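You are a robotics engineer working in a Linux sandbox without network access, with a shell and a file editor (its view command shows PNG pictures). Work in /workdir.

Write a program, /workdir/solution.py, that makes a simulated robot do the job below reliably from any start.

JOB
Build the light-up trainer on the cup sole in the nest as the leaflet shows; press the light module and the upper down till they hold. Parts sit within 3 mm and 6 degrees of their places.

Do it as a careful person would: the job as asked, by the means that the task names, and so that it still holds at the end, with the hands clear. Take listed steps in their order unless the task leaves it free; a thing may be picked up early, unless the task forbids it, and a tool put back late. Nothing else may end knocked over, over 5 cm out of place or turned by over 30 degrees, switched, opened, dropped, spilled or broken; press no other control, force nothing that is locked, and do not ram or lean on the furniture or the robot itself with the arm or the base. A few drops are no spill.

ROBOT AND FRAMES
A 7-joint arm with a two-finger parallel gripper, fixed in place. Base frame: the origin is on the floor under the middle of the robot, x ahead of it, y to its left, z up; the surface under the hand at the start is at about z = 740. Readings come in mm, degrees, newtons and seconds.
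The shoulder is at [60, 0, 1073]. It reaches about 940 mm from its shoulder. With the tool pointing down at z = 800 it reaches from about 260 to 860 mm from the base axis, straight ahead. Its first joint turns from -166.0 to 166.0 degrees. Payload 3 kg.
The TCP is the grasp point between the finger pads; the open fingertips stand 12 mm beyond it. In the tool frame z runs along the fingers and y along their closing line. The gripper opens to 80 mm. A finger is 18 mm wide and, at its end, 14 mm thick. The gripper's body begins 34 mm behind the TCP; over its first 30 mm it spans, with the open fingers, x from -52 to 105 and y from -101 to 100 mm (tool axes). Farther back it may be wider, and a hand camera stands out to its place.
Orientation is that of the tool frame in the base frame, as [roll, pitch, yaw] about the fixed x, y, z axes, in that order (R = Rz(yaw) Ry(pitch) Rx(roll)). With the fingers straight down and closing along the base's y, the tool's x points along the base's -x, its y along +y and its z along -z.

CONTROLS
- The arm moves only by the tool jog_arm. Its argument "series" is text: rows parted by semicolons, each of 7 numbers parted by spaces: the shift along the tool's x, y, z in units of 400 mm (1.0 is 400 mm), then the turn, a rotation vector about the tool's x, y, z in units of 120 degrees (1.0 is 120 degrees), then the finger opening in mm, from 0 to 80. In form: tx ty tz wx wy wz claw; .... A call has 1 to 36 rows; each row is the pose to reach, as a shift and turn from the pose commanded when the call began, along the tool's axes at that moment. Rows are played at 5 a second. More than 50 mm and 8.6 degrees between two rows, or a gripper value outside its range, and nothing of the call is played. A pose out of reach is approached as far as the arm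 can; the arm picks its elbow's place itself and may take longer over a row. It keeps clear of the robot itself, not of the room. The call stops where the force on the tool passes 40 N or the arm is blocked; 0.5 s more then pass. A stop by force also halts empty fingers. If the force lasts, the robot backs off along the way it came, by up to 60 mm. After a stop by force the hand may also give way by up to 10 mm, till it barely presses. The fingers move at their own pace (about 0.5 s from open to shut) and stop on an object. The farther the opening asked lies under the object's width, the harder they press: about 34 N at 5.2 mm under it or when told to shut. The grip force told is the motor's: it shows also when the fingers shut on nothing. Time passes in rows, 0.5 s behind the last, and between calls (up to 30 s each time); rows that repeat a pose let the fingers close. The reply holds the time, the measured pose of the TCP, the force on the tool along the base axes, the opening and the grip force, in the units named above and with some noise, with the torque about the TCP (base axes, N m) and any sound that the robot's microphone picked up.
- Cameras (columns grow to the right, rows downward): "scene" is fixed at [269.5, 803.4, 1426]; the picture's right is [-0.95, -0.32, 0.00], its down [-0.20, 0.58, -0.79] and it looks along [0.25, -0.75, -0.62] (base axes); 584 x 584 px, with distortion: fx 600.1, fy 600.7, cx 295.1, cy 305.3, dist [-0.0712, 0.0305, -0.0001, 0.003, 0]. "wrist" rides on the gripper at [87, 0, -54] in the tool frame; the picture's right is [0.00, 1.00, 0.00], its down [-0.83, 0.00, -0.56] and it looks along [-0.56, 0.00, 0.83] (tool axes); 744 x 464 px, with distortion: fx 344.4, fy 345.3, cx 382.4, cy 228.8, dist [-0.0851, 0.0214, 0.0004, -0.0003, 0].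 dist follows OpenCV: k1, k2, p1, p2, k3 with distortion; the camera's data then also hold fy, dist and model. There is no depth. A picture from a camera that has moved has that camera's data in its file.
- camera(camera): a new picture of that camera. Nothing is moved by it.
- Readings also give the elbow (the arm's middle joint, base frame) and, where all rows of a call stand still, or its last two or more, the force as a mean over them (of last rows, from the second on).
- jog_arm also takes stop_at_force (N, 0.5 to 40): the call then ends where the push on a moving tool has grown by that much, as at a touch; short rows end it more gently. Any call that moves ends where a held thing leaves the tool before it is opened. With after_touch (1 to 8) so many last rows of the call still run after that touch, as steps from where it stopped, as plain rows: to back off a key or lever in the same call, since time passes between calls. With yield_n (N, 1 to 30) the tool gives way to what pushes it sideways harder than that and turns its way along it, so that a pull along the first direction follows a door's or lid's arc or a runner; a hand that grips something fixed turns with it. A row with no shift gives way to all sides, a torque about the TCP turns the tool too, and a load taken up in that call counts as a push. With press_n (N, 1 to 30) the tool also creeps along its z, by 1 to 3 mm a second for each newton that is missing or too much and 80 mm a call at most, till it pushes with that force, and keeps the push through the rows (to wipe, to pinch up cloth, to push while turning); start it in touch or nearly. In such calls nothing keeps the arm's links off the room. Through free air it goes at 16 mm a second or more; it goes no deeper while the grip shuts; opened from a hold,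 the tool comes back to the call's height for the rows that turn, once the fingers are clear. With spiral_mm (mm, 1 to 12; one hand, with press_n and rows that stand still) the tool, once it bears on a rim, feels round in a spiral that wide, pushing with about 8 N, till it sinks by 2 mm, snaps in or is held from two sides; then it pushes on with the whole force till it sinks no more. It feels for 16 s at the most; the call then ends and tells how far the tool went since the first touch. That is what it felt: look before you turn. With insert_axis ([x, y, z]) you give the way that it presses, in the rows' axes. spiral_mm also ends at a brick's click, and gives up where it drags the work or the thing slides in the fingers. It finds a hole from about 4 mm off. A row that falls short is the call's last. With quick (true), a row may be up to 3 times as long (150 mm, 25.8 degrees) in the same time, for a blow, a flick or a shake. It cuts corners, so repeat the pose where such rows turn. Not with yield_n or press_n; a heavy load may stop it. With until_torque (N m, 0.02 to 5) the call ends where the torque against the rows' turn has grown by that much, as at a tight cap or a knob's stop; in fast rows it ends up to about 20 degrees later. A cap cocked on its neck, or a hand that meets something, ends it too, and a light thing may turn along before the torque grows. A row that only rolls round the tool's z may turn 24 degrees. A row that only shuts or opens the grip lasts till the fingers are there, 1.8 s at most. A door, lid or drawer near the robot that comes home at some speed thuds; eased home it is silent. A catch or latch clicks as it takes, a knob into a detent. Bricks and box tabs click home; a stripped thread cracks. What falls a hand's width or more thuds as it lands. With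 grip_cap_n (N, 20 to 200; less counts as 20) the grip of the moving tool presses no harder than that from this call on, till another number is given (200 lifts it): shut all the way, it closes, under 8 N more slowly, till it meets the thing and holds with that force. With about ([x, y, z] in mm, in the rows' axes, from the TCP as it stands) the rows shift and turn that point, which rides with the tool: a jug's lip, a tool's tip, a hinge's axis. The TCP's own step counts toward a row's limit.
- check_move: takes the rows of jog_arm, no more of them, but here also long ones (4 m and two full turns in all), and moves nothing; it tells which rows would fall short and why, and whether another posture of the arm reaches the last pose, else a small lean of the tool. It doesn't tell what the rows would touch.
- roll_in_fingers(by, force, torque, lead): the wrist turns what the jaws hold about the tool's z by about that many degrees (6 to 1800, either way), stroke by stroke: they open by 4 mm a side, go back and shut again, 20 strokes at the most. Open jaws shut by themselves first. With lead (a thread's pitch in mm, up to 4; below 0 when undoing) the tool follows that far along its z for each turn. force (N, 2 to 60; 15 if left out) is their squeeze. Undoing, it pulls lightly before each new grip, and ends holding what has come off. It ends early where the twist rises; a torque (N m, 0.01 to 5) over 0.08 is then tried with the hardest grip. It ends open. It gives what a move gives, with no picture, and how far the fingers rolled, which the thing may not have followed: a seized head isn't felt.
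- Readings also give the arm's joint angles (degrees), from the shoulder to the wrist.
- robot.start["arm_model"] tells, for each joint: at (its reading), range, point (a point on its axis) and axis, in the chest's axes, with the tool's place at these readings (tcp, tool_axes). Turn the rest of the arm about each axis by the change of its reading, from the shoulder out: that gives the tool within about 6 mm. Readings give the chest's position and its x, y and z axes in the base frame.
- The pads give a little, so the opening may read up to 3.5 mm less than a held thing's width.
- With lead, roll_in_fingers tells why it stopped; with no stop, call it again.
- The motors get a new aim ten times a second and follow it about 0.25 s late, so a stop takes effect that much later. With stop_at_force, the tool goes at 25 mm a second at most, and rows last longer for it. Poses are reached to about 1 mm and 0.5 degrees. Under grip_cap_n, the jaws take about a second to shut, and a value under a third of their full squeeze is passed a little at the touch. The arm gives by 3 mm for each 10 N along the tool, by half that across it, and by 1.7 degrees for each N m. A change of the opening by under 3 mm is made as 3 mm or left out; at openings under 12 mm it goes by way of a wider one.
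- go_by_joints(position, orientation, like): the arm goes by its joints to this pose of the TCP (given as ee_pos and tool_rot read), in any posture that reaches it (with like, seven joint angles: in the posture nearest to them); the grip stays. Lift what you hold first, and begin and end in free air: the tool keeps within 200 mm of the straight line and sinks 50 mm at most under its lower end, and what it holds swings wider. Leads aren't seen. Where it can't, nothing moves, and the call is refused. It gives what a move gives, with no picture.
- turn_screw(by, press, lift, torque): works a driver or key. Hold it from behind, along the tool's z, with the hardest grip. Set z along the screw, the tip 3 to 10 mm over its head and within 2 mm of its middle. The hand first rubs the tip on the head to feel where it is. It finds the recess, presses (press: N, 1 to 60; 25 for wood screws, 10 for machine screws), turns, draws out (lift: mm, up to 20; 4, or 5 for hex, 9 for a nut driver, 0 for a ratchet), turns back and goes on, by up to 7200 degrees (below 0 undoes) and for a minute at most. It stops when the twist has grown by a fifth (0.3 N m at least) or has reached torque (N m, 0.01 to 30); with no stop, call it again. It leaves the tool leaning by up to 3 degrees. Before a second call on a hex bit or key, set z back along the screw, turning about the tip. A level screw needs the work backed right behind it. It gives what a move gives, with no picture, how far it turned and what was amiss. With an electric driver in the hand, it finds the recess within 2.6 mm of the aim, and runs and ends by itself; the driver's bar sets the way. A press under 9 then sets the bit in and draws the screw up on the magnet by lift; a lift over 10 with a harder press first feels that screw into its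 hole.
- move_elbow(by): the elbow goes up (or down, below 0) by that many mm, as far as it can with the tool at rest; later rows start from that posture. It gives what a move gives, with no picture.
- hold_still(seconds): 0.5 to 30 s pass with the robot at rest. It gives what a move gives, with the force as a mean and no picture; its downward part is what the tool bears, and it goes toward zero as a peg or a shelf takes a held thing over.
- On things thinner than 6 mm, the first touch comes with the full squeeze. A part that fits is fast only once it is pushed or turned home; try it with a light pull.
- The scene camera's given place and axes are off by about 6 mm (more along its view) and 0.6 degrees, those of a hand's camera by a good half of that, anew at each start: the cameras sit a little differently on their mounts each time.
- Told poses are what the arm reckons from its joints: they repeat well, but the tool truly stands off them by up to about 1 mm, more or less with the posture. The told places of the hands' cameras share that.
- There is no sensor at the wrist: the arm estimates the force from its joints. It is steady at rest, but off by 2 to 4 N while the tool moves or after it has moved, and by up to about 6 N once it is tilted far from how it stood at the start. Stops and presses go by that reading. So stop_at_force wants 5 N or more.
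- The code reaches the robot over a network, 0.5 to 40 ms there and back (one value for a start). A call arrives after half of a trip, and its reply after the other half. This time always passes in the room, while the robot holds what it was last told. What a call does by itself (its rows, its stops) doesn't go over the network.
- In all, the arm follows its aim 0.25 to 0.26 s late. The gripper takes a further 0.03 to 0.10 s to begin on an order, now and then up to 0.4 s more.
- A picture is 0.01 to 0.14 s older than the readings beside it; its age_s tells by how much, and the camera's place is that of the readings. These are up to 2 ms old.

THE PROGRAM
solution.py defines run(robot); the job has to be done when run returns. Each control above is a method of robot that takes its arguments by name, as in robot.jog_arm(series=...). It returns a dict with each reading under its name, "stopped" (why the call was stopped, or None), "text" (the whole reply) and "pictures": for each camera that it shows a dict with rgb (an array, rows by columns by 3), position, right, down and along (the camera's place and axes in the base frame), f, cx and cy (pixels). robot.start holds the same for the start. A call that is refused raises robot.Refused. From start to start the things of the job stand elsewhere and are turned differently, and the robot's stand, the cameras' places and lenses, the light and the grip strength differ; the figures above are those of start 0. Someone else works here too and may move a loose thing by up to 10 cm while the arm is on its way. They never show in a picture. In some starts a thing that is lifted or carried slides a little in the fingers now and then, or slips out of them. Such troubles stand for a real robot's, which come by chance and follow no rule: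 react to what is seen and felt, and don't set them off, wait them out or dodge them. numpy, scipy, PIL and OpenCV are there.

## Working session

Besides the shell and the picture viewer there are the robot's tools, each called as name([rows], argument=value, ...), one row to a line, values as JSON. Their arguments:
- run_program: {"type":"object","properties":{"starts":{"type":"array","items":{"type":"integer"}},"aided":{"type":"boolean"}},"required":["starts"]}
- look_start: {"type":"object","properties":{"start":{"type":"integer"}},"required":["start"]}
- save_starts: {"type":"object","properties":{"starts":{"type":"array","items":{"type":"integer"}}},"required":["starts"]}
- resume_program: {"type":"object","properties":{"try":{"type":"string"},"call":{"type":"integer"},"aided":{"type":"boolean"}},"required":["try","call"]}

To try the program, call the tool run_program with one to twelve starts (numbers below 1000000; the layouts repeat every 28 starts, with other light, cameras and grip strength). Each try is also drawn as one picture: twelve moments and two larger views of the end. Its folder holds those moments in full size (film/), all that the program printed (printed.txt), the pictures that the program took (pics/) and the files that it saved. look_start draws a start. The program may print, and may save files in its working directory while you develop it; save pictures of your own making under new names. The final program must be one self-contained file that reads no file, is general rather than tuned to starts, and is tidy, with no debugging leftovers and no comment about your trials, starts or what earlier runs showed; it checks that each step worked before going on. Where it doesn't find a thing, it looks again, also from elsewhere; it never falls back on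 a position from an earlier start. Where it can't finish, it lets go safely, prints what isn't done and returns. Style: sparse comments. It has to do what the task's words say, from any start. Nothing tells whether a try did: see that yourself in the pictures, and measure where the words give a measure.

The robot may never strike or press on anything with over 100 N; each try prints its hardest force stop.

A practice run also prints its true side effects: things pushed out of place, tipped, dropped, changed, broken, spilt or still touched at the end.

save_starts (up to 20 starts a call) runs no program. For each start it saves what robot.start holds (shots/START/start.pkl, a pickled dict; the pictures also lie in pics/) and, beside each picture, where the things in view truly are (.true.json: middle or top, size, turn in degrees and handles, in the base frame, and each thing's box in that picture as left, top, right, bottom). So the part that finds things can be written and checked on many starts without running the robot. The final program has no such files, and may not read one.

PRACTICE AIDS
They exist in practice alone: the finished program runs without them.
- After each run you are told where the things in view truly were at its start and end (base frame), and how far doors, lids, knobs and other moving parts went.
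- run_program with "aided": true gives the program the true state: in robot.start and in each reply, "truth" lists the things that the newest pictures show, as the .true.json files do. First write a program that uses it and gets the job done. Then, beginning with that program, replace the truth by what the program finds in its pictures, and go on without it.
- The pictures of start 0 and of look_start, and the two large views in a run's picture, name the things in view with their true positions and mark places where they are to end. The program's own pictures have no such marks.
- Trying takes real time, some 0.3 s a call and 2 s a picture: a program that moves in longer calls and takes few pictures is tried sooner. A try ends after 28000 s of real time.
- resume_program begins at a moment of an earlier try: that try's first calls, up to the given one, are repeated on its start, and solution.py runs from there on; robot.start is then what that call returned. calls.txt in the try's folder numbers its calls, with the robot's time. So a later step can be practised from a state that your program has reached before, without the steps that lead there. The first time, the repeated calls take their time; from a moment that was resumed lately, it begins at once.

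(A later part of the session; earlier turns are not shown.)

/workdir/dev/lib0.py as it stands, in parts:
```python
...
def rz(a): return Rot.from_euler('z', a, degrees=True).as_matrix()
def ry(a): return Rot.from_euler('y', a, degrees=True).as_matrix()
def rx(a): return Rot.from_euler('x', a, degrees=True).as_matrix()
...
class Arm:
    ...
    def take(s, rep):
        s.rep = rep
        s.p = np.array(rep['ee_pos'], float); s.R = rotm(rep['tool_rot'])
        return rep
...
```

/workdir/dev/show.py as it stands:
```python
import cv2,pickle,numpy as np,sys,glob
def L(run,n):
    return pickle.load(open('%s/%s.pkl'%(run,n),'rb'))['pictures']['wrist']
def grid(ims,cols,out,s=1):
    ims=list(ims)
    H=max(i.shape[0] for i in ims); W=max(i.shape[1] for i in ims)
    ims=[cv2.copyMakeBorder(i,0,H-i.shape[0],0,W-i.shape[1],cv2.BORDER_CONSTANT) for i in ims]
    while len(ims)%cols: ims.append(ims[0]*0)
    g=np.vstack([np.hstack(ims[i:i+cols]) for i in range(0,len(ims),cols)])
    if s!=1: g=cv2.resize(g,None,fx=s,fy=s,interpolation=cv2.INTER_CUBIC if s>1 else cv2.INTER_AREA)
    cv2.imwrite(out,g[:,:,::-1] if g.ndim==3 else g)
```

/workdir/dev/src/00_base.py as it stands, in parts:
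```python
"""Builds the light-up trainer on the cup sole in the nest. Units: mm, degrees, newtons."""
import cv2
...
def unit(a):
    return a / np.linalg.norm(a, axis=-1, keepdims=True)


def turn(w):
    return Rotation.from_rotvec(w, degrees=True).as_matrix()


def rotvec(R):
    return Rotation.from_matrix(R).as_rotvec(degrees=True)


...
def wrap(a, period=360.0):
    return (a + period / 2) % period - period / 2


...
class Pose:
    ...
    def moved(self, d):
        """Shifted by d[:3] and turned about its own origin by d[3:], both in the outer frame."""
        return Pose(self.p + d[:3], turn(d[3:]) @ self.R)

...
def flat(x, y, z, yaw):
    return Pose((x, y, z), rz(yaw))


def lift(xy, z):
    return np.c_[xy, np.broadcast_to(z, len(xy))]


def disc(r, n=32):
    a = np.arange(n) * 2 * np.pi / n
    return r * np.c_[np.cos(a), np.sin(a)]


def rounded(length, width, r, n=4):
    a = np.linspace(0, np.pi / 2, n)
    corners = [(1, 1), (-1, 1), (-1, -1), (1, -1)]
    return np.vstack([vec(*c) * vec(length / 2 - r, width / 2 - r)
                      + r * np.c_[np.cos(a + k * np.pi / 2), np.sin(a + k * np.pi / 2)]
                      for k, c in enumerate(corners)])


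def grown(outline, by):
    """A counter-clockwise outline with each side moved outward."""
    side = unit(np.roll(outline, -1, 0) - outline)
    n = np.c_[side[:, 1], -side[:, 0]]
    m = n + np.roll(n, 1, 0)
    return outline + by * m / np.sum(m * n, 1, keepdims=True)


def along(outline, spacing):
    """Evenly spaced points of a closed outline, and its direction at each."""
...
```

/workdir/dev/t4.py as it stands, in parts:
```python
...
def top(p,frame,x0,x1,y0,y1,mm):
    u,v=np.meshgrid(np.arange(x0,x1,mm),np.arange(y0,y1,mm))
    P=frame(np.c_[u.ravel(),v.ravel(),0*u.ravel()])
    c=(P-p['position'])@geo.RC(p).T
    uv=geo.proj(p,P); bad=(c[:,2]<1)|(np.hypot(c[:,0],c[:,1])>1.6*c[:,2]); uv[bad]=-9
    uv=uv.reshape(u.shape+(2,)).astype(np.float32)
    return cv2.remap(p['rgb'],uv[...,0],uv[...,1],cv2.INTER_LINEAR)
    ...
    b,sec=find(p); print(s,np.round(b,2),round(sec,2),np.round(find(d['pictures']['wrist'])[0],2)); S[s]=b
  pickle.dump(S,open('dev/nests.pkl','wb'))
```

```bash
cd /workdir; cat > dev/src/10_models.py <<'E'
# ---------------------------------------------------------------- the kit
# The sole's frame: x to the toe, z up, origin on the floor inside the cup.

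FLOOR = 21.6
RIM = 22.0
PART_HEIGHT = 15.0
WALL = vec((-108, 0), (-106, -9), (-100, -17), (-90, -23.5), (-80, -27), (-60, -31), (-40, -34), (-20, -36.5),
           (0, -39), (30, -41), (50, -39.6), (70, -34), (90, -24), (100, -17), (108, -6), (110, 5), (107, 17),
           (100, 27.6), (90, 34), (70, 41), (50, 42.4), (30, 42), (0, 39.5), (-20, 37), (-40, 34), (-60, 31.5),
           (-80, 27), (-90, 23.5), (-100, 17), (-106, 9))
NEST_BLOCK = rounded(252, 122, 8) + (-2.7, 0)
NEST_PLATE = rounded(296, 138, 8) + (-3, 0)


def prism(outline, height, bevel):
    h = height / 2
    inner = grown(outline, -bevel)
    return np.vstack([lift(inner, -h), lift(outline, bevel - h), lift(outline, h - bevel), lift(inner, h)])


class Kind:
    """A small part: a prism with its origin in its middle. `period` is the turn that maps it onto itself."""

    def __init__(self, name, outline, period, hue, rests):
        self.name, self.outline, self.period, self.hue = name, outline, period, hue
        self.points = prism(outline, PART_HEIGHT, 0.8)
        self.rests = [np.eye(3)] + rests

    def resting(self, R):
        return -(self.points @ R.T)[:, 2].min()


HEEL_POD = Kind('heel pod', disc(10), 0, (13, 34, 0.45), [rx(90)])
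FORE_POD = Kind('forefoot pod', disc(10), 0, (90, 140, 0.25), [rx(90)])
BAR = Kind('light bar', rounded(30, 8, 1.5), 180, (-24, 12, 0.33), [rx(90), ry(90)])
MODULE = Kind('light module', rounded(28, 22, 2.5), 180, None, [rx(90), ry(90)])
ARCH = Kind('arch support', rounded(18, 48, 4.5), 180, (245, 280, 0.33), [ry(90)])
TOE_PAD = Kind('toe pad', vec((-11, -20.5), (-9.5, -21.7), (3, -20), (11, -9), (11, 9), (3, 20), (-9.5, 21.7),
                              (-11, 20.5)), 360, (41, 58, 0.56), [ry(-90), ry(90)])
KINDS = [HEEL_POD, BAR, MODULE, ARCH, FORE_POD, TOE_PAD]


class Pocket:
    def __init__(self, kind, x, y):
        self.kind, self.at = kind, vec(x, y)
        self.outline = grown(kind.outline, 0.5 if kind.period else 0.42) + self.at


POCKETS = [Pocket(HEEL_POD, -89.1, 0), Pocket(HEEL_POD, -64.05, 15.5), Pocket(HEEL_POD, -64.05, -15.55),
           Pocket(BAR, -27, 25), Pocket(BAR, -27, -25), Pocket(MODULE, -29, 0), Pocket(ARCH, 9, 0),
           Pocket(FORE_POD, 44, 20.05), Pocket(FORE_POD, 44, -15.95), Pocket(TOE_PAD, 80.05, 4.1)]


def box(x0, x1, y0, y1, z0, z1):
    return vec(*[(x, y, z) for x in (x0, x1) for y in (y0, y1) for z in (z0, z1)])


def finger_hulls(width):
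    """Convex pieces of the two fingers in the tool frame."""
    pad = box(-9, 9, -1, 14, -6, 12)
    shank = np.vstack([box(-9, 9, 8, 15, -6, -6), box(-11, 11, 6, 27, -45, -26)])
    return [(piece + (0, width / 2, 0)) * (1, side, 1) for piece in (pad, shank) for side in (1, -1)]


E
cat > dev/src/20_vision.py <<'E'
# ---------------------------------------------------------------- pictures

def fill(canvas, uv, value=1):
    cv2.fillPoly(canvas, [np.int32(np.clip(uv, -3e4, 3e4) * 16)], value, shift=4)


def hull(uv):
    return cv2.convexHull(np.float32(uv), returnPoints=False)[:, 0]


def dilate(mask, r):
    return cv2.dilate(np.uint8(mask), cv2.getStructuringElement(cv2.MORPH_ELLIPSE, (2 * r + 1,) * 2)) > 0


def inside(outline, points):
    """Signed distance of each point to an outline, positive inside."""
    o = np.float32(outline)
    return np.array([cv2.pointPolygonTest(o, (float(x), float(y)), True) for x, y in np.atleast_2d(points)[:, :2]])


class View:
    """One picture, white-balanced so that the bench top is 1."""

    def __init__(self, reply, camera='wrist', mount=Pose()):
        self.pic = pic = reply['pictures'][camera]
        axes = Rotation.from_matrix(vec(pic['right'], pic['down'], pic['along']).T).as_matrix()
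        self.told = Pose(pic['position'], axes)
        self.eye = self.told @ mount
        self.tool = Pose(reply['ee_pos'], Rotation.from_euler('xyz', reply['tool_rot'], True).as_matrix())
        self.focal = vec(pic['f'], pic.get('fy', pic['f']))
        self.centre = vec(pic['cx'], pic['cy'])
        self.dist = vec(*pic.get('dist', [0] * 5))
        rgb = np.float32(pic['rgb'])
        self.shape = rgb.shape[:2]
        some = rgb[::4, ::4].reshape(-1, 3)
        level = some.mean(1)
        pale = (np.ptp(some, axis=1) < 0.22 * level) & (level >= np.percentile(level, 40))
        white = np.median(some[pale] if pale.sum() > 200 else some, 0)
        self.rgb = cv2.GaussianBlur(rgb / np.float32(white), (0, 0), 0.7)
        self.grey = self.rgb.mean(2)
        self.hue, self.sat, _ = cv2.split(cv2.cvtColor(self.rgb, cv2.COLOR_RGB2HSV))
        self.hidden = np.zeros(self.shape, bool)
        if camera == 'wrist':
            self.hidden = dilate(self.cover([self.tool(h) for h in finger_hulls(reply['width'])]),
                                 3 if mount.p.any() else 14)

    def project(self, points, eye=None):
        eye = eye or self.eye
        c = (np.atleast_2d(points) - eye.p) @ eye.R
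        depth = np.maximum(c[:, 2], np.hypot(c[:, 0], c[:, 1]) / 2.2 + 1e-6)
        x, y = c[:, 0] / depth, c[:, 1] / depth
        k1, k2, p1, p2, k3 = self.dist
        r = x * x + y * y
        k = 1 + r * (k1 + r * (k2 + r * k3))
        return np.c_[x * k + 2 * p1 * x * y + p2 * (r + 2 * x * x),
                     y * k + p1 * (r + 2 * y * y) + 2 * p2 * x * y] * self.focal + self.centre

    def rays(self, uv):
        n = (np.atleast_2d(uv) - self.centre) / self.focal
        n = cv2.undistortPoints(n.reshape(-1, 1, 2), np.eye(3), self.dist).reshape(-1, 2)
        return lift(n, 1.0) @ self.eye.R.T

    def on_level(self, uv, z):
        d = self.rays(uv)
        return self.eye.p + d * ((z - self.eye.p[2]) / np.minimum(d[:, 2], -1e-3))[:, None]

    def sees(self, uv, margin=2):
        ok = np.all((uv >= margin) & (uv < vec(*self.shape[::-1]) - 1 - margin), 1)
        k = np.int32(np.round(uv[ok]))
        ok[ok] = ~self.hidden[k[:, 1], k[:, 0]]
        return ok

    def cover(self, solids):
        """The pixels that these convex solids take up."""
        canvas = np.zeros(self.shape, np.uint8)
        for points in solids:
            uv = self.project(points)
            fill(canvas, uv[hull(uv)])
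        return canvas > 0

    def from_above(self, image, frame, half, mm):
        """The image laid onto the xy plane of a frame; NaN where it isn't seen."""
        x, y = np.meshgrid(*[np.arange(-round(h / mm), round(h / mm) + 1) * mm for h in half])
        uv = np.float32(self.project(frame(lift(np.c_[x.ravel(), y.ravel()], 0.0)))).reshape(*x.shape, 2)
        image = np.where(self.hidden, np.float32(np.nan), np.float32(image))
        return cv2.remap(image, uv, None, cv2.INTER_LINEAR, borderValue=np.nan)

    def coloured(self, hue):
        if hue is None:
            return (self.grey < 0.42) & (self.sat < 0.4) & ~self.hidden
        low, high, least = hue
        return ((self.hue - low) % 360 < high - low) & (self.sat > least) & (self.grey > 0.1) & ~self.hidden

    def likeness(self, hue):
        """An image that falls off at the outline of a thing of this colour."""
        if hue is None:
            return 1 - np.minimum(self.grey, 0.9)
        middle, half = (hue[0] + hue[1]) / 2, (hue[1] - hue[0]) / 2
        return self.sat * np.clip(1.6 - abs(wrap(self.hue - middle)) / (half + 22), 0, 1)

    def edges(self, image, uv, normal, reach, least):
        """The steepest fall of the image along each normal."""
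        t = np.arange(-reach - 1, reach + 1.01, 0.25)
        at = uv[:, None] + normal[:, None] * t[:, None]
        profile = map_coordinates(image, [at[..., 1], at[..., 0]], order=1, mode='nearest')
        fall, t = profile[:, :-8] - profile[:, 8:], t[4:-4]
        k, top = fall.argmax(1), fall.max(1)
        weight = np.maximum(fall - 0.6 * top[:, None], 0) * (abs(t - t[k, None]) < 2)
        found = uv + normal * ((weight * t).sum(1) / (weight.sum(1) + 1e-9))[:, None]
        return found, (k > 0) & (k < len(t) - 1) & (top > least) & self.sees(found) & self.sees(uv)


def soft(r):
    """Residuals whose squares sum to a Cauchy loss."""
    return np.sign(r) * np.sqrt(2 * np.log1p(r * r / 2))


# ---------------------------------------------------------------- the nest and its pockets

def nest_candidates(view):
    """Rough poses of dark frames with a pale inside and a pale surround, best first."""
    mm, half = 5.0, 1100
    grey = view.from_above(view.grey, flat(0, 0, TABLE + FLOOR, 0), (half, half), mm)
    seen = np.isfinite(grey)
    dark = np.where(seen, np.clip((0.66 - np.nan_to_num(grey)) / 0.16, 0, 1), 0.4).astype(np.float32)
    best, turned = np.full(dark.shape, -9.0), np.zeros(dark.shape)
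    for yaw in range(0, 180, 6):
        kernel = np.zeros((81, 81), np.float32)
        for outline, zone in ((rounded(350, 200, 40), 1), (rounded(310, 160, 20), 0), (rounded(264, 128, 6), 2),
                              (rounded(232, 92, 40), 0), (rounded(190, 60, 28), 3)):
            fill(kernel, outline @ rz(yaw)[:2, :2].T / mm + 40, zone)
        kernel = sum(w * (kernel == zone) / np.sum(kernel == zone) for zone, w in ((1, -0.8), (2, 1), (3, -0.6)))
        score = cv2.filter2D(dark, -1, np.float32(kernel))
        turned[score > best] = yaw
        best = np.maximum(best, score)
    found = []
    while len(found) < 3 and best.max() > 0.12:
        row, col = np.unravel_index(best.argmax(), best.shape)
        found.append((best.max(), flat(col * mm - half, row * mm - half, TABLE + FLOOR, turned[row, col])))
        cv2.circle(best, (int(col), int(row)), 24, -9, -1)
    return found


def match_pockets(view, rough):
    """The pose near a rough one, either way round, at which the pattern of pockets fits best."""
    pattern = np.ones((61, 201), np.float32)
    for pocket in POCKETS:
        fill(pattern, pocket.outline + (100, 30), 0)
    pattern = cv2.GaussianBlur(pattern, (0, 0), 0.8)
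    best = (-1, rough)
    for yaw in np.r_[-14:15:2, 166:195:2]:
        frame = rough @ flat(0, 0, 0, yaw)
        grey = np.nan_to_num(view.from_above(view.grey, frame, (145, 75), 1.0), nan=0.6)
        score = cv2.matchTemplate(grey, pattern, cv2.TM_CCOEFF_NORMED)
        row, col = np.unravel_index(score.argmax(), score.shape)
        if score.max() > best[0]:
            best = (score.max(), frame @ flat(col - 45, row - 45, 0, 0))
    return best


def pocket_edges(view, eye, sole, pockets, reach):
    """Model points on the rims of empty pockets, where they show in the picture, and the normals there."""
    points, side = map(np.vstack, zip(*[along(p.outline, 2.5) for p in pockets]))
    points = lift(points, 0.0)
    uv = view.project(sole(points), eye)
    tangent = unit(view.project(sole(points + lift(side, 0.0)), eye) - uv)
    normal = np.c_[-tangent[:, 1], tangent[:, 0]]
    found, ok = view.edges(-view.grey, uv, normal, reach, 0.045)
    sight = sole.inv(eye.p) - points
    clear = inside(WALL, points + sight * (RIM + 1) / sight[:, 2:]) > 0
    ok &= clear
    return points[ok], found[ok], normal[ok]


def calibrate(views, sole):
    """The hand camera's offset on its mount and the sole's pose, from views all round."""
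    def unpack(x):
        return Pose(x[:3], turn(x[3:6])), sole.moved(np.r_[x[6:9], 0, 0, x[9]])

    def misfit(x, seen, scale):
        mount, pose = unpack(x)
        r = [np.sum((v.project(pose(P), v.told @ mount) - uv) * n, 1) for v, (P, uv, n) in zip(views, seen)]
        return np.r_[soft(np.concatenate(r) / scale), x[:3] / 1.0, x[3:6] / 0.15, x[8] / 0.3]

    x = np.zeros(10)
    rough = [match_pockets(v, sole)[1] for v in views]
    seen = [pocket_edges(v, v.eye, pose, POCKETS, 5) for v, pose in zip(views, rough)]
    for reach, scale in ((4, 2.0), (2.5, 0.6), (2, 0.3), (2, 0.3)):
        x = least_squares(misfit, x, args=(seen, scale), max_nfev=12).x
        error = np.median(abs(misfit(x, seen, scale))) * scale
        mount, pose = unpack(x)
        seen = [pocket_edges(v, v.told @ mount, pose, POCKETS, reach) for v in views]
    return mount, pose, error


def sole_shift(view, sole, pockets):
    """How far the empty pockets stand off their expected places in this picture, or None."""
    shift = np.zeros(3)
    for reach in (6, 3, 2):
        P, uv, n = pocket_edges(view, view.eye, sole + shift, pockets, reach)
        if len(P) < 12:
            return None
        fit = least_squares(lambda x: np.r_[soft(np.sum((view.project(sole(P) + np.r_[x, 0]) - uv) * n, 1) / 0.4),
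                                            x / 0.7], shift[:2])
        shift[:2] = fit.x
    return shift if np.median(abs(fit.fun)) < 1.2 else None


# ---------------------------------------------------------------- small parts

def fit_outline(view, image, points, pose_of, x, reaches, least=0.1, prior=None, ignore=None):
    """Moves a convex solid till its outline lies on the image's edges. Gives x and the share that fits."""
    share = 0.0
    for reach in reaches:
        uv = view.project(pose_of(x)(points))
        ring = hull(uv)
        s = np.r_[0, np.cumsum(np.linalg.norm(np.diff(uv[np.r_[ring, ring[0]]], axis=0), axis=1))]
        at = np.linspace(0, s[-1], int(np.clip(s[-1] / 2, 24, 160)), endpoint=False) + 0.1
        k = np.searchsorted(s, at) - 1
        a, b = ring[k], np.roll(ring, -1)[k]
        P = points[a] + (points[b] - points[a]) * ((at - s[k]) / (s[k + 1] - s[k]))[:, None]
        tangent = unit(uv[b] - uv[a])
        normal = np.c_[tangent[:, 1], -tangent[:, 0]]
        start = view.project(pose_of(x)(P))
        open_ = view.sees(start)
        if ignore is not None:
            k = np.int32(np.round(start[open_]))
            open_[open_] = ~ignore[k[:, 1], k[:, 0]]
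        found, ok = view.edges(image, start, normal, reach, least)
        ok &= open_
        if ok.sum() < 10:
            return x, 0.0

        def off(x):
            return np.sum((view.project(pose_of(x)(P[ok])) - found[ok]) * normal[ok], 1)

        scale = max(0.35, reach / 5)
        x = least_squares(lambda x: np.r_[soft(off(x) / scale), prior(x) if prior else []], x, max_nfev=10).x
        share = np.sum(abs(off(x)) < 0.8) / max(open_.sum(), 0.4 * len(P))
    return x, share


def overlap(view, mask, unknown, points):
    """Intersection over union of a solid's outline with a mask, and the share of the solid that shows."""
    uv = view.project(points)
    rows, cols = mask.nonzero() if not isinstance(mask, tuple) else mask
    low = np.int32(np.floor(uv.min(0))) - 1
    size = np.int32(np.ceil(uv.max(0))) + 2 - low
    canvas = np.zeros(size[::-1], np.uint8)
    fill(canvas, (uv[hull(uv)] - uv.mean(0)) * (1 - 1.0 / size.mean()) + uv.mean(0) - low)
    r, c = canvas.nonzero()
    whole = len(r)
    r, c = r + low[1], c + low[0]
    on = (r >= 0) & (c >= 0) & (r < view.shape[0]) & (c < view.shape[1])
    shown = np.sum(~unknown[r[on], c[on]])
    r, c = rows - low[1], cols - low[0]
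    on = (r >= 0) & (c >= 0) & (r < size[1]) & (c < size[0])
    both = canvas[r[on], c[on]].sum()
    return both / (shown + len(rows) - both + 1e-9), shown / max(whole, 1)


class Part:
    def __init__(self, kind, pose, score, shown=1.0):
        self.kind, self.pose, self.score, self.shown = kind, pose, score, shown

    @property
    def upright(self):
        return self.pose.tilt < 8

    @property
    def points(self):
        return self.pose(self.kind.points)


def fit_part(view, kind, blob, unknown, level):
    """The best resting pose of a part on a level for a blob of pixels."""
    middle = vec(blob[1].mean(), blob[0].mean())
    image = view.likeness(kind.hue)
    tries = []
    for n, R in enumerate(kind.rests):
        at = view.on_level(middle, level + kind.resting(R))[0]
        span = 1 if n == 0 and not kind.period else 360 if kind.period == 360 else 180
        poses = [Pose(at, rz(yaw) @ R) for yaw in range(0, span, 10)]
        fits = np.array([overlap(view, blob, unknown, p(kind.points))[0] for p in poses])
        peaks = [k for k in np.argsort(-fits) if fits[k] >= max(fits[k - 1], fits[(k + 1) % len(fits)])]
        tries += [(fits[k], n, poses[k]) for k in peaks[:2]]
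    top = max(t[0] for t in tries)
    best = None
    for first, n, pose in tries:
        if first < max(0.4, top - 0.15):
            continue
        spin = 1 if n or kind.period else 0

        def pose_of(x):
            return pose.moved(vec(x[0], x[1], 0, 0, 0, x[2] * spin))

        x, share = fit_outline(view, image, kind.points, pose_of, np.zeros(3), (5, 3, 2),
                               prior=lambda x: x / 30, ignore=unknown)
        fit, shown = overlap(view, blob, unknown, pose_of(x)(kind.points))
        score = (fit + share) / 2 - (0.05 if n else 0)
        if best is None or score > best.score:
            best = Part(kind, pose_of(x), score, shown)
    return best


def find_parts(view, kind, allowed, unknown=None, level=TABLE):
    """All parts of a kind that rest on a level, at places that allowed(point) accepts."""
    unknown = view.hidden if unknown is None else view.hidden | unknown
    mask = np.uint8(view.coloured(kind.hue) & ~unknown)
    mask = cv2.morphologyEx(mask, cv2.MORPH_CLOSE, np.ones((3, 3), np.uint8))
    parts = []
    for contour in cv2.findContours(mask, cv2.RETR_EXTERNAL, cv2.CHAIN_APPROX_SIMPLE)[0]:
        if cv2.contourArea(contour) < 25:
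            continue
        at = view.on_level(contour[:, 0].mean(0), level + 8)[0]
        if not allowed(at):
            continue
        uv = view.project(kind.points + at)
        usual = cv2.contourArea(np.float32(uv[hull(uv)]))
        canvas = np.zeros(view.shape, np.uint8)
        cv2.drawContours(canvas, [cv2.convexHull(contour) if kind.hue is None else contour], 0, 1, -1)
        blob = (canvas & ~unknown).nonzero()
        if not 0.25 < len(blob[0]) / usual < 3.5:
            continue
        found = [fit_part(view, kind, blob, unknown, level)]
        if (not found[0] or found[0].score < 0.6) and len(blob[0]) > 1.2 * usual:
            xy = np.c_[blob[1], blob[0]] - vec(blob[1].mean(), blob[0].mean())
            side = xy @ np.linalg.eigh(xy.T @ xy)[1][:, 1] > 0
            found = [fit_part(view, kind, (blob[0][s], blob[1][s]), unknown, level) for s in (side, ~side)]
        parts += [p for p in found if p and p.score > 0.5]
    return parts


E
cat > dev/load.py <<'E'
import glob,sys,json,pickle,time
sys.path.insert(0,'/workdir/dev')
for _f in sorted(glob.glob('/workdir/dev/src/*.py')): exec(compile(open(_f).read(),_f,'exec'))
from show import grid
np.set_printoptions(suppress=True,precision=2,linewidth=200)
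def rep(run,n): return pickle.load(open(glob.glob('/workdir/runs/%03d_*/%s.pkl'%(run,n))[0],'rb'))
def shot(s): return pickle.load(open(f'/workdir/shots/{s}/start.pkl','rb'))
def truth(s):
    T={}
    for c in('scene','wrist'):
        for t in json.load(open(f'/workdir/shots/{s}/pics/000_{c}.true.json'))['things']: T[(t['name'],tuple(t['centre']))]=t
    return list(T.values())
E
cat > dev/t6.py <<'E'
exec(open('dev/load.py').read())
S={}
for s in range(28):
    d=shot(s); t=time.time()
    c=nest_candidates(View(d,'scene')); w=nest_candidates(View(d))
    print(s,[(round(a,2),b) for a,b in c],'|',[(round(a,2),b) for a,b in w],[t['centre'] for t in truth(s) if t['name']=='cup sole'])
    S[s]=c[0][1] if c else None
vs=[View(rep(5,'cal%02d'%k)) for k in range(18)]
sc,so=match_pockets(vs[5],flat(620,30,761.6,96)); print(sc,so)
for sel in (range(18),(0,4,8,12),(0,5,8,13),(1,4,9,12,15),(4,8,13,15),(0,4,8,15),(2,6,10,15)):
    t=time.time(); print(sel,calibrate([vs[k] for k in sel],so),time.time()-t)
E
time python3 dev/t6.py
```

```text
0 [(np.float64(0.56), (610.0 50.0 761.6 | 0.0 0.0 90.0)), (np.float64(0.45), (605.0 -585.0 761.6 | 0.0 0.0 96.0)), (np.float64(0.42), (1100.0 -730.0 761.6 | 0.0 0.0 90.0))] | [(np.float64(0.41), (1055.0 -295.0 761.6 | 0.0 0.0 90.0)), (np.float64(0.36), (565.0 -590.0 761.6 | 0.0 0.0 84.0)), (np.float64(0.31), (940.0 -245.0 761.6 | 0.0 0.0 96.0))] []
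1 [(np.float64(0.54), (465.0 465.0 761.6 | 0.0 0.0 132.0)), (np.float64(0.44), (280.0 805.0 761.6 | 0.0 0.0 150.0)), (np.float64(0.33), (-125.0 1100.0 761.6 | 0.0 0.0 90.0))] | [(np.float64(0.47), (460.0 465.0 761.6 | 0.0 0.0 132.0)), (np.float64(0.34), (1055.0 535.0 761.6 | 0.0 0.0 138.0)), (np.float64(0.29), (1095.0 215.0 761.6 | 0.0 0.0 174.0))] [[470.0, 465.0, 766.0]]
2 [(np.float64(0.57), (550.0 395.0 761.6 | 0.0 0.0 138.0)), (np.float64(0.39), (790.0 590.0 761.6 | 0.0 0.0 132.0)), (np.float64(0.31), (635.0 555.0 761.6 | 0.0 0.0 96.0))] | [(np.float64(0.35), (530.0 395.0 761.6 | 0.0 0.0 132.0)), (np.float64(0.26), (1020.0 510.0 761.6 | 0.0 0.0 174.0)), (np.float64(0.26), (1070.0 210.0 761.6 | 0.0 0.0 114.0))] [[540.0, 394.0, 766.0]]
3 [(np.float64(0.62), (595.0 45.0 761.6 | 0.0 0.0 90.0)), (np.float64(0.4), (905.0 30.0 761.6 | 0.0 0.0 84.0)), (np.float64(0.36), (795.0 435.0 761.6 | 0.0 0.0 150.0))] | [(np.float64(0.48), (605.0 60.0 761.6 | 0.0 0.0 84.0)), (np.float64(0.3), (805.0 300.0 761.6 | 0.0 0.0 150.0)), (np.float64(0.27), (925.0 295.0 761.6 | 0.0 0.0 30.0))] [[611.0, 47.0, 766.0]]
4 [(np.float64(0.46), (80.0 920.0 761.6 | 0.0 0.0 6.0)), (np.float64(0.46), (45.0 610.0 761.6 | 0.0 0.0 0.0)), (np.float64(0.31), (-610.0 910.0 761.6 | 0.0 0.0 90.0))] | [(np.float64(0.25), (785.0 1080.0 761.6 | 0.0 0.0 12.0)), (np.float64(0.23), (735.0 960.0 761.6 | 0.0 0.0 6.0)), (np.float64(0.21), (130.0 670.0 761.6 | 0.0 0.0 84.0))] [[54.0, 611.0, 766.0]]
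5 [(np.float64(0.56), (475.0 -390.0 761.6 | 0.0 0.0 42.0)), (np.float64(0.41), (30.0 -825.0 761.6 | 0.0 0.0 48.0)), (np.float64(0.38), (900.0 -430.0 761.6 | 0.0 0.0 84.0))] | [(np.float64(0.47), (455.0 -395.0 761.6 | 0.0 0.0 42.0)), (np.float64(0.28), (680.0 -385.0 761.6 | 0.0 0.0 6.0)), (np.float64(0.27), (860.0 -450.0 761.6 | 0.0 0.0 18.0))] [[465.0, -399.0, 766.0]]
6 [(np.float64(0.42), (380.0 565.0 761.6 | 0.0 0.0 126.0)), (np.float64(0.4), (325.0 790.0 761.6 | 0.0 0.0 138.0)), (np.float64(0.31), (715.0 950.0 761.6 | 0.0 0.0 96.0))] | [(np.float64(0.4), (790.0 130.0 761.6 | 0.0 0.0 138.0)), (np.float64(0.36), (360.0 585.0 761.6 | 0.0 0.0 120.0)), (np.float64(0.26), (275.0 500.0 761.6 | 0.0 0.0 132.0))] [[364.0, 571.0, 766.0]]
7 [(np.float64(0.56), (565.0 395.0 761.6 | 0.0 0.0 132.0)), (np.float64(0.39), (805.0 605.0 761.6 | 0.0 0.0 138.0)), (np.float64(0.31), (-15.0 495.0 761.6 | 0.0 0.0 132.0))] | [(np.float64(0.55), (530.0 395.0 761.6 | 0.0 0.0 132.0)), (np.float64(0.26), (925.0 535.0 761.6 | 0.0 0.0 24.0)), (np.float64(0.23), (585.0 775.0 761.6 | 0.0 0.0 66.0))] [[540.0, 394.0, 766.0]]
8 [(np.float64(0.5), (710.0 85.0 761.6 | 0.0 0.0 90.0)), (np.float64(0.35), (740.0 390.0 761.6 | 0.0 0.0 138.0)), (np.float64(0.34), (1100.0 10.0 761.6 | 0.0 0.0 174.0))] | [(np.float64(0.45), (705.0 105.0 761.6 | 0.0 0.0 84.0)), (np.float64(0.33), (1100.0 150.0 761.6 | 0.0 0.0 174.0)), (np.float64(0.33), (1100.0 5.0 761.6 | 0.0 0.0 0.0))] [[711.0, 97.0, 766.0]]
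9 [(np.float64(0.55), (705.0 -10.0 761.6 | 0.0 0.0 90.0)), (np.float64(0.35), (640.0 795.0 761.6 | 0.0 0.0 72.0)), (np.float64(0.34), (1100.0 -65.0 761.6 | 0.0 0.0 174.0))] | [(np.float64(0.42), (700.0 0.0 761.6 | 0.0 0.0 90.0)), (np.float64(0.39), (1100.0 170.0 761.6 | 0.0 0.0 0.0)), (np.float64(0.28), (910.0 250.0 761.6 | 0.0 0.0 24.0))] [[711.0, -3.0, 766.0]]
10 [(np.float64(0.62), (605.0 90.0 761.6 | 0.0 0.0 90.0)), (np.float64(0.38), (920.0 35.0 761.6 | 0.0 0.0 90.0)), (np.float64(0.35), (645.0 880.0 761.6 | 0.0 0.0 84.0))] | [(np.float64(0.49), (610.0 85.0 761.6 | 0.0 0.0 96.0)), (np.float64(0.36), (990.0 -80.0 761.6 | 0.0 0.0 174.0)), (np.float64(0.35), (595.0 -530.0 761.6 | 0.0 0.0 90.0))] [[611.0, 97.0, 766.0]]
11 [(np.float64(0.45), (485.0 415.0 761.6 | 0.0 0.0 132.0)), (np.float64(0.28), (740.0 620.0 761.6 | 0.0 0.0 138.0)), (np.float64(0.28), (535.0 580.0 761.6 | 0.0 0.0 36.0))] | [(np.float64(0.49), (480.0 430.0 761.6 | 0.0 0.0 132.0)), (np.float64(0.32), (320.0 600.0 761.6 | 0.0 0.0 126.0)), (np.float64(0.29), (1090.0 180.0 761.6 | 0.0 0.0 174.0))] [[505.0, 429.0, 766.0]]
12 [(np.float64(0.57), (540.0 475.0 761.6 | 0.0 0.0 138.0)), (np.float64(0.42), (770.0 640.0 761.6 | 0.0 0.0 132.0)), (np.float64(0.27), (870.0 735.0 761.6 | 0.0 0.0 114.0))] | [(np.float64(0.48), (970.0 0.0 761.6 | 0.0 0.0 138.0)), (np.float64(0.23), (625.0 445.0 761.6 | 0.0 0.0 42.0)), (np.float64(0.21), (1065.0 75.0 761.6 | 0.0 0.0 138.0))] []
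13 [(np.float64(0.48), (405.0 545.0 761.6 | 0.0 0.0 138.0)), (np.float64(0.34), (385.0 915.0 761.6 | 0.0 0.0 108.0)), (np.float64(0.28), (590.0 860.0 761.6 | 0.0 0.0 102.0))] | [(np.float64(0.35), (915.0 155.0 761.6 | 0.0 0.0 138.0)), (np.float64(0.27), (810.0 95.0 761.6 | 0.0 0.0 138.0)), (np.float64(0.23), (990.0 345.0 761.6 | 0.0 0.0 54.0))] [[399.0, 535.0, 766.0]]
14 [(np.float64(0.61), (310.0 620.0 761.6 | 0.0 0.0 138.0)), (np.float64(0.42), (995.0 -155.0 761.6 | 0.0 0.0 120.0)), (np.float64(0.4), (1075.0 -310.0 761.6 | 0.0 0.0 114.0))] | [(np.float64(0.3), (625.0 805.0 761.6 | 0.0 0.0 42.0)), (np.float64(0.25), (985.0 325.0 761.6 | 0.0 0.0 168.0)), (np.float64(0.24), (1055.0 545.0 761.6 | 0.0 0.0 138.0))] [[328.0, 606.0, 766.0]]
15 [(np.float64(0.6), (495.0 435.0 761.6 | 0.0 0.0 138.0)), (np.float64(0.38), (940.0 -20.0 761.6 | 0.0 0.0 138.0)), (np.float64(0.35), (785.0 590.0 761.6 | 0.0 0.0 144.0))] | [(np.float64(0.42), (1100.0 735.0 761.6 | 0.0 0.0 6.0)), (np.float64(0.4), (940.0 -30.0 761.6 | 0.0 0.0 138.0)), (np.float64(0.36), (505.0 425.0 761.6 | 0.0 0.0 132.0))] []
16 [(np.float64(0.59), (450.0 465.0 761.6 | 0.0 0.0 138.0)), (np.float64(0.42), (850.0 -125.0 761.6 | 0.0 0.0 120.0)), (np.float64(0.37), (805.0 -265.0 761.6 | 0.0 0.0 114.0))] | [(np.float64(0.32), (965.0 105.0 761.6 | 0.0 0.0 144.0)), (np.float64(0.31), (475.0 460.0 761.6 | 0.0 0.0 132.0)), (np.float64(0.26), (1060.0 30.0 761.6 | 0.0 0.0 138.0))] [[470.0, 465.0, 766.0]]
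17 [(np.float64(0.5), (380.0 610.0 761.6 | 0.0 0.0 132.0)), (np.float64(0.47), (800.0 160.0 761.6 | 0.0 0.0 138.0)), (np.float64(0.3), (980.0 715.0 761.6 | 0.0 0.0 174.0))] | [(np.float64(0.49), (390.0 610.0 761.6 | 0.0 0.0 132.0)), (np.float64(0.28), (445.0 995.0 761.6 | 0.0 0.0 84.0)), (np.float64(0.26), (1020.0 335.0 761.6 | 0.0 0.0 162.0))] [[399.0, 606.0, 766.0]]
18 [(np.float64(0.53), (595.0 0.0 761.6 | 0.0 0.0 90.0)), (np.float64(0.38), (970.0 1055.0 761.6 | 0.0 0.0 42.0)), (np.float64(0.31), (580.0 -640.0 761.6 | 0.0 0.0 90.0))] | [(np.float64(0.5), (605.0 5.0 761.6 | 0.0 0.0 84.0)), (np.float64(0.28), (930.0 -65.0 761.6 | 0.0 0.0 84.0)), (np.float64(0.28), (1075.0 -750.0 761.6 | 0.0 0.0 114.0))] [[611.0, -3.0, 766.0]]
19 [(np.float64(0.53), (605.0 110.0 761.6 | 0.0 0.0 90.0)), (np.float64(0.45), (915.0 65.0 761.6 | 0.0 0.0 90.0)), (np.float64(0.41), (1100.0 815.0 761.6 | 0.0 0.0 90.0))] | [(np.float64(0.49), (605.0 110.0 761.6 | 0.0 0.0 84.0)), (np.float64(0.25), (910.0 335.0 761.6 | 0.0 0.0 24.0)), (np.float64(0.25), (645.0 345.0 761.6 | 0.0 0.0 72.0))] [[611.0, 97.0, 766.0]]
20 [(np.float64(0.58), (400.0 505.0 761.6 | 0.0 0.0 138.0)), (np.float64(0.38), (825.0 45.0 761.6 | 0.0 0.0 138.0)), (np.float64(0.36), (700.0 -285.0 761.6 | 0.0 0.0 132.0))] | [(np.float64(0.41), (865.0 40.0 761.6 | 0.0 0.0 138.0)), (np.float64(0.26), (985.0 95.0 761.6 | 0.0 0.0 138.0)), (np.float64(0.2), (610.0 325.0 761.6 | 0.0 0.0 138.0))] []
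21 [(np.float64(0.58), (395.0 540.0 761.6 | 0.0 0.0 138.0)), (np.float64(0.4), (840.0 95.0 761.6 | 0.0 0.0 144.0)), (np.float64(0.33), (705.0 690.0 761.6 | 0.0 0.0 138.0))] | [(np.float64(0.36), (1055.0 505.0 761.6 | 0.0 0.0 132.0)), (np.float64(0.28), (1025.0 255.0 761.6 | 0.0 0.0 168.0)), (np.float64(0.27), (395.0 535.0 761.6 | 0.0 0.0 138.0))] [[399.0, 535.0, 766.0]]
22 [(np.float64(0.43), (1055.0 155.0 761.6 | 0.0 0.0 48.0)), (np.float64(0.43), (1050.0 295.0 761.6 | 0.0 0.0 48.0)), (np.float64(0.29), (935.0 170.0 761.6 | 0.0 0.0 48.0))] | [(np.float64(0.44), (600.0 55.0 761.6 | 0.0 0.0 84.0)), (np.float64(0.26), (985.0 105.0 761.6 | 0.0 0.0 174.0)), (np.float64(0.23), (935.0 -70.0 761.6 | 0.0 0.0 114.0))] [[611.0, 47.0, 766.0]]
23 [(np.float64(0.57), (430.0 500.0 761.6 | 0.0 0.0 132.0)), (np.float64(0.41), (680.0 705.0 761.6 | 0.0 0.0 138.0)), (np.float64(0.3), (315.0 740.0 761.6 | 0.0 0.0 144.0))] | [(np.float64(0.39), (805.0 60.0 761.6 | 0.0 0.0 126.0)), (np.float64(0.36), (405.0 505.0 761.6 | 0.0 0.0 132.0)), (np.float64(0.26), (235.0 665.0 761.6 | 0.0 0.0 132.0))] []
24 [(np.float64(0.52), (435.0 800.0 761.6 | 0.0 0.0 126.0)), (np.float64(0.46), (505.0 505.0 761.6 | 0.0 0.0 138.0)), (np.float64(0.36), (1015.0 765.0 761.6 | 0.0 0.0 66.0))] | [(np.float64(0.48), (490.0 505.0 761.6 | 0.0 0.0 132.0)), (np.float64(0.29), (915.0 650.0 761.6 | 0.0 0.0 18.0)), (np.float64(0.27), (345.0 695.0 761.6 | 0.0 0.0 132.0))] [[505.0, 500.0, 766.0]]
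25 [(np.float64(0.66), (660.0 90.0 761.6 | 0.0 0.0 90.0)), (np.float64(0.4), (975.0 55.0 761.6 | 0.0 0.0 84.0)), (np.float64(0.26), (985.0 740.0 761.6 | 0.0 0.0 0.0))] | [(np.float64(0.47), (655.0 110.0 761.6 | 0.0 0.0 90.0)), (np.float64(0.26), (1005.0 385.0 761.6 | 0.0 0.0 90.0)), (np.float64(0.26), (790.0 420.0 761.6 | 0.0 0.0 156.0))] []
26 [(np.float64(0.51), (515.0 410.0 761.6 | 0.0 0.0 132.0)), (np.float64(0.32), (540.0 670.0 761.6 | 0.0 0.0 174.0)), (np.float64(0.3), (830.0 625.0 761.6 | 0.0 0.0 72.0))] | [(np.float64(0.42), (920.0 -30.0 761.6 | 0.0 0.0 138.0)), (np.float64(0.3), (850.0 640.0 761.6 | 0.0 0.0 24.0)), (np.float64(0.27), (500.0 415.0 761.6 | 0.0 0.0 132.0))] []
27 [(np.float64(0.52), (470.0 540.0 761.6 | 0.0 0.0 138.0)), (np.float64(0.33), (510.0 815.0 761.6 | 0.0 0.0 174.0)), (np.float64(0.28), (345.0 515.0 761.6 | 0.0 0.0 132.0))] | [(np.float64(0.43), (880.0 105.0 761.6 | 0.0 0.0 138.0)), (np.float64(0.4), (455.0 550.0 761.6 | 0.0 0.0 132.0)), (np.float64(0.28), (115.0 410.0 761.6 | 0.0 0.0 138.0))] []Traceback (most recent call last):
  File "/workdir/dev/t6.py", line 8, in <module>
    vs=[View(rep(5,'cal%02d'%k)) for k in range(18)]
        ~~~~^^^^^^^^^^^^^^^^^^^^
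  File "/workdir/dev/src/20_vision.py", line 29, in __init__
    self.tool = Pose(reply['ee_pos'], Rotation.from_euler('xyz', reply['tool_rot'], True).as_matrix())
                     ~~~~~^^^^^^^^^^
KeyError: 'ee_pos'

real	0m34.545s
user	0m33.853s
sys	0m1.072s
```

```bash
cd /workdir; python3 -c "
exec(open('dev/load.py').read())
r=rep(5,'cal05'); print(r.keys(), r['text'][:300])
"
```

```text
dict_keys(['stopped', 'text', 'taken', 'truth', 'pictures']) taken
```

```bash
cd /workdir; cat >> dev/load.py <<'E'
CAM=Pose((87,0,-54),Rotation.from_matrix(vec((0,1,0),(-.8272,0,-.562),(-.562,0,.8272)).T).as_matrix())
_rep=rep
def rep(run,n,w=80):
    r=_rep(run,n)
    if 'ee_pos' not in r:
        p=r['pictures']['wrist']; T=Pose(p['position'],Rotation.from_matrix(vec(p['right'],p['down'],p['along']).T).as_matrix())@CAM.inv
        r.update(ee_pos=T.p,tool_rot=Rotation.from_matrix(T.R).as_euler('xyz',True),width=w)
    return r
M0=Pose((1.73,1.19,1.64),turn([-0.16,0.2,-0.28]))
E
cat > dev/t6.py <<'E'
exec(open('dev/load.py').read())
S={}
for s in range(28):
    d=shot(s); t=time.time(); C=[]
    for cam in('scene','wrist'):
        v=View(d,cam)
        for a,b in nest_candidates(v):
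            m,p=match_pockets(v,b); C.append((a+m,a,m,p,cam))
    C.sort(key=lambda c:-c[0]); S[s]=[c for c in C if c[4]=='scene'][0][3] if s!=22 else C[0][3]
    print(s,' '.join('%.2f+%.2f %s %d,%d,%d;'%(c[1],c[2],c[4][0],*c[3].p[:2],c[3].yaw) for c in C[:3]))
pickle.dump({s:(p.p,p.yaw) for s,p in S.items()},open('dev/nests.pkl','wb'))
vs=[View(rep(5,'cal%02d'%k)) for k in range(18)]
sc,so=match_pockets(vs[5],flat(620,30,761.6,96)); print(sc,so)
for sel in (range(18),(0,4,8,12),(0,5,8,13),(1,4,9,12,15),(4,8,13,15),(0,4,8,15),(2,6,10,15)):
    t=time.time(); m,p,e=calibrate([vs[k] for k in sel],so); print(sel,m.p,rotvec(m.R),p.p,round(p.yaw,2),round(e,3),round(time.time()-t,1))
E
time python3 dev/t6.py
```

```text
0 0.56+0.70 s 618,34,-90; 0.45+0.20 s 653,-544,84; 0.41+0.21 w 1011,-252,88;
1 0.54+0.76 s 462,476,-44; 0.47+0.65 w 469,465,-44; 0.44+0.27 s 241,831,162;
2 0.57+0.82 s 545,397,-44; 0.35+0.73 w 543,395,-44; 0.39+0.20 s 773,545,142;
3 0.62+0.82 s 602,55,-90; 0.48+0.67 w 614,48,-90; 0.36+0.29 s 846,446,-21;
4 0.46+0.84 s 52,615,0; 0.46+0.24 s 42,956,16; 0.31+0.24 s -571,882,79;
5 0.56+0.70 s 473,-402,-134; 0.47+0.70 w 464,-391,-134; 0.41+0.23 s -17,-830,56;
6 0.42+0.65 s 373,568,-44; 0.36+0.61 w 361,580,-46; 0.40+0.29 w 728,131,133;
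7 0.56+0.78 s 560,401,-44; 0.55+0.76 w 540,389,-46; 0.39+0.19 s 783,564,142;
8 0.50+0.73 s 719,91,-90; 0.45+0.63 w 712,100,-90; 0.34+0.24 s 1084,32,172;
9 0.55+0.77 s 711,-2,-90; 0.42+0.55 w 710,-4,-90; 0.34+0.26 s 1084,-63,180;
10 0.62+0.81 s 608,102,-88; 0.49+0.79 w 610,93,-90; 0.35+0.25 w 638,-498,-100;
11 0.49+0.72 w 494,427,-46; 0.45+0.74 s 488,421,-44; 0.32+0.18 w 272,604,128;
12 0.57+0.84 s 533,482,-44; 0.48+0.19 w 972,55,-56; 0.42+0.21 s 776,694,-42;
13 0.48+0.49 s 396,562,-46; 0.35+0.24 w 905,192,-30; 0.27+0.26 w 760,86,126;
14 0.61+0.69 s 323,610,-46; 0.40+0.18 s 1047,-364,110; 0.42+0.16 s 974,-215,115;
15 0.60+0.81 s 507,427,-46; 0.36+0.65 w 506,434,-44; 0.42+0.20 w 1151,708,-160;
16 0.59+0.76 s 457,460,-44; 0.31+0.52 w 472,457,-44; 0.42+0.18 s 793,-116,-60;
17 0.49+0.74 w 399,610,-46; 0.50+0.68 s 390,613,-46; 0.47+0.24 s 807,216,-56;
18 0.50+0.73 w 609,2,-90; 0.53+0.60 s 606,8,-90; 0.31+0.24 s 623,-616,-104;
19 0.53+0.83 s 613,105,-90; 0.49+0.75 w 611,101,-90; 0.45+0.21 s 955,107,-84;
20 0.58+0.75 s 410,495,-46; 0.41+0.21 w 866,92,-56; 0.38+0.23 s 833,98,-56;
21 0.58+0.70 s 408,531,-46; 0.27+0.79 w 394,531,-46; 0.40+0.19 s 876,121,130;
22 0.44+0.76 w 604,52,-90; 0.43+0.24 s 991,151,48; 0.43+0.19 s 987,288,50;
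23 0.57+0.79 s 424,507,-44; 0.36+0.44 w 418,498,-44; 0.41+0.20 s 656,666,142;
24 0.48+0.76 w 499,502,-46; 0.46+0.59 s 506,523,-44; 0.52+0.25 s 487,814,140;
25 0.66+0.84 s 664,88,-90; 0.47+0.39 w 677,96,-100; 0.40+0.25 s 1011,105,-82;
26 0.51+0.53 s 509,424,-44; 0.27+0.50 w 501,421,-42; 0.42+0.24 w 925,25,-56;
27 0.52+0.58 s 469,552,-44; 0.40+0.49 w 472,543,-44; 0.43+0.19 w 891,150,-56;
0.81732 (607.0 46.0 761.6 | 0.0 0.0 -90.0)
range(0, 18) [1.36 1.21 1.42] [-0.16  0.37 -0.55] [609.77  47.67 761.51] -89.63 0.178 2.2
(0, 4, 8, 12) [1.99 1.07 1.47] [-0.21  0.04 -0.04] [609.77  47.71 761.41] -90.24 0.208 0.5
(0, 5, 8, 13) [2.38 1.37 1.35] [-0.13 -0.11 -0.  ] [609.84  47.72 761.58] -90.33 0.146 0.5
(1, 4, 9, 12, 15) [1.32 1.3  1.22] [-0.16  0.37 -0.52] [609.69  47.65 761.67] -89.66 0.132 0.9
(4, 8, 13, 15) [1.85 1.56 1.2 ] [-0.09  0.25 -0.73] [609.77  47.73 761.73] -89.49 0.125 0.9
(0, 4, 8, 15) [1.42 1.57 1.12] [-0.12  0.38 -0.61] [609.84  47.74 761.79] -89.59 0.154 1.0
(2, 6, 10, 15) [1.86 1.75 1.32] [-0.06  0.19 -0.32] [609.86  47.64 761.62] -89.93 0.118 1.0
real	0m59.759s
user	1m3.584s
sys	0m0.482s
```

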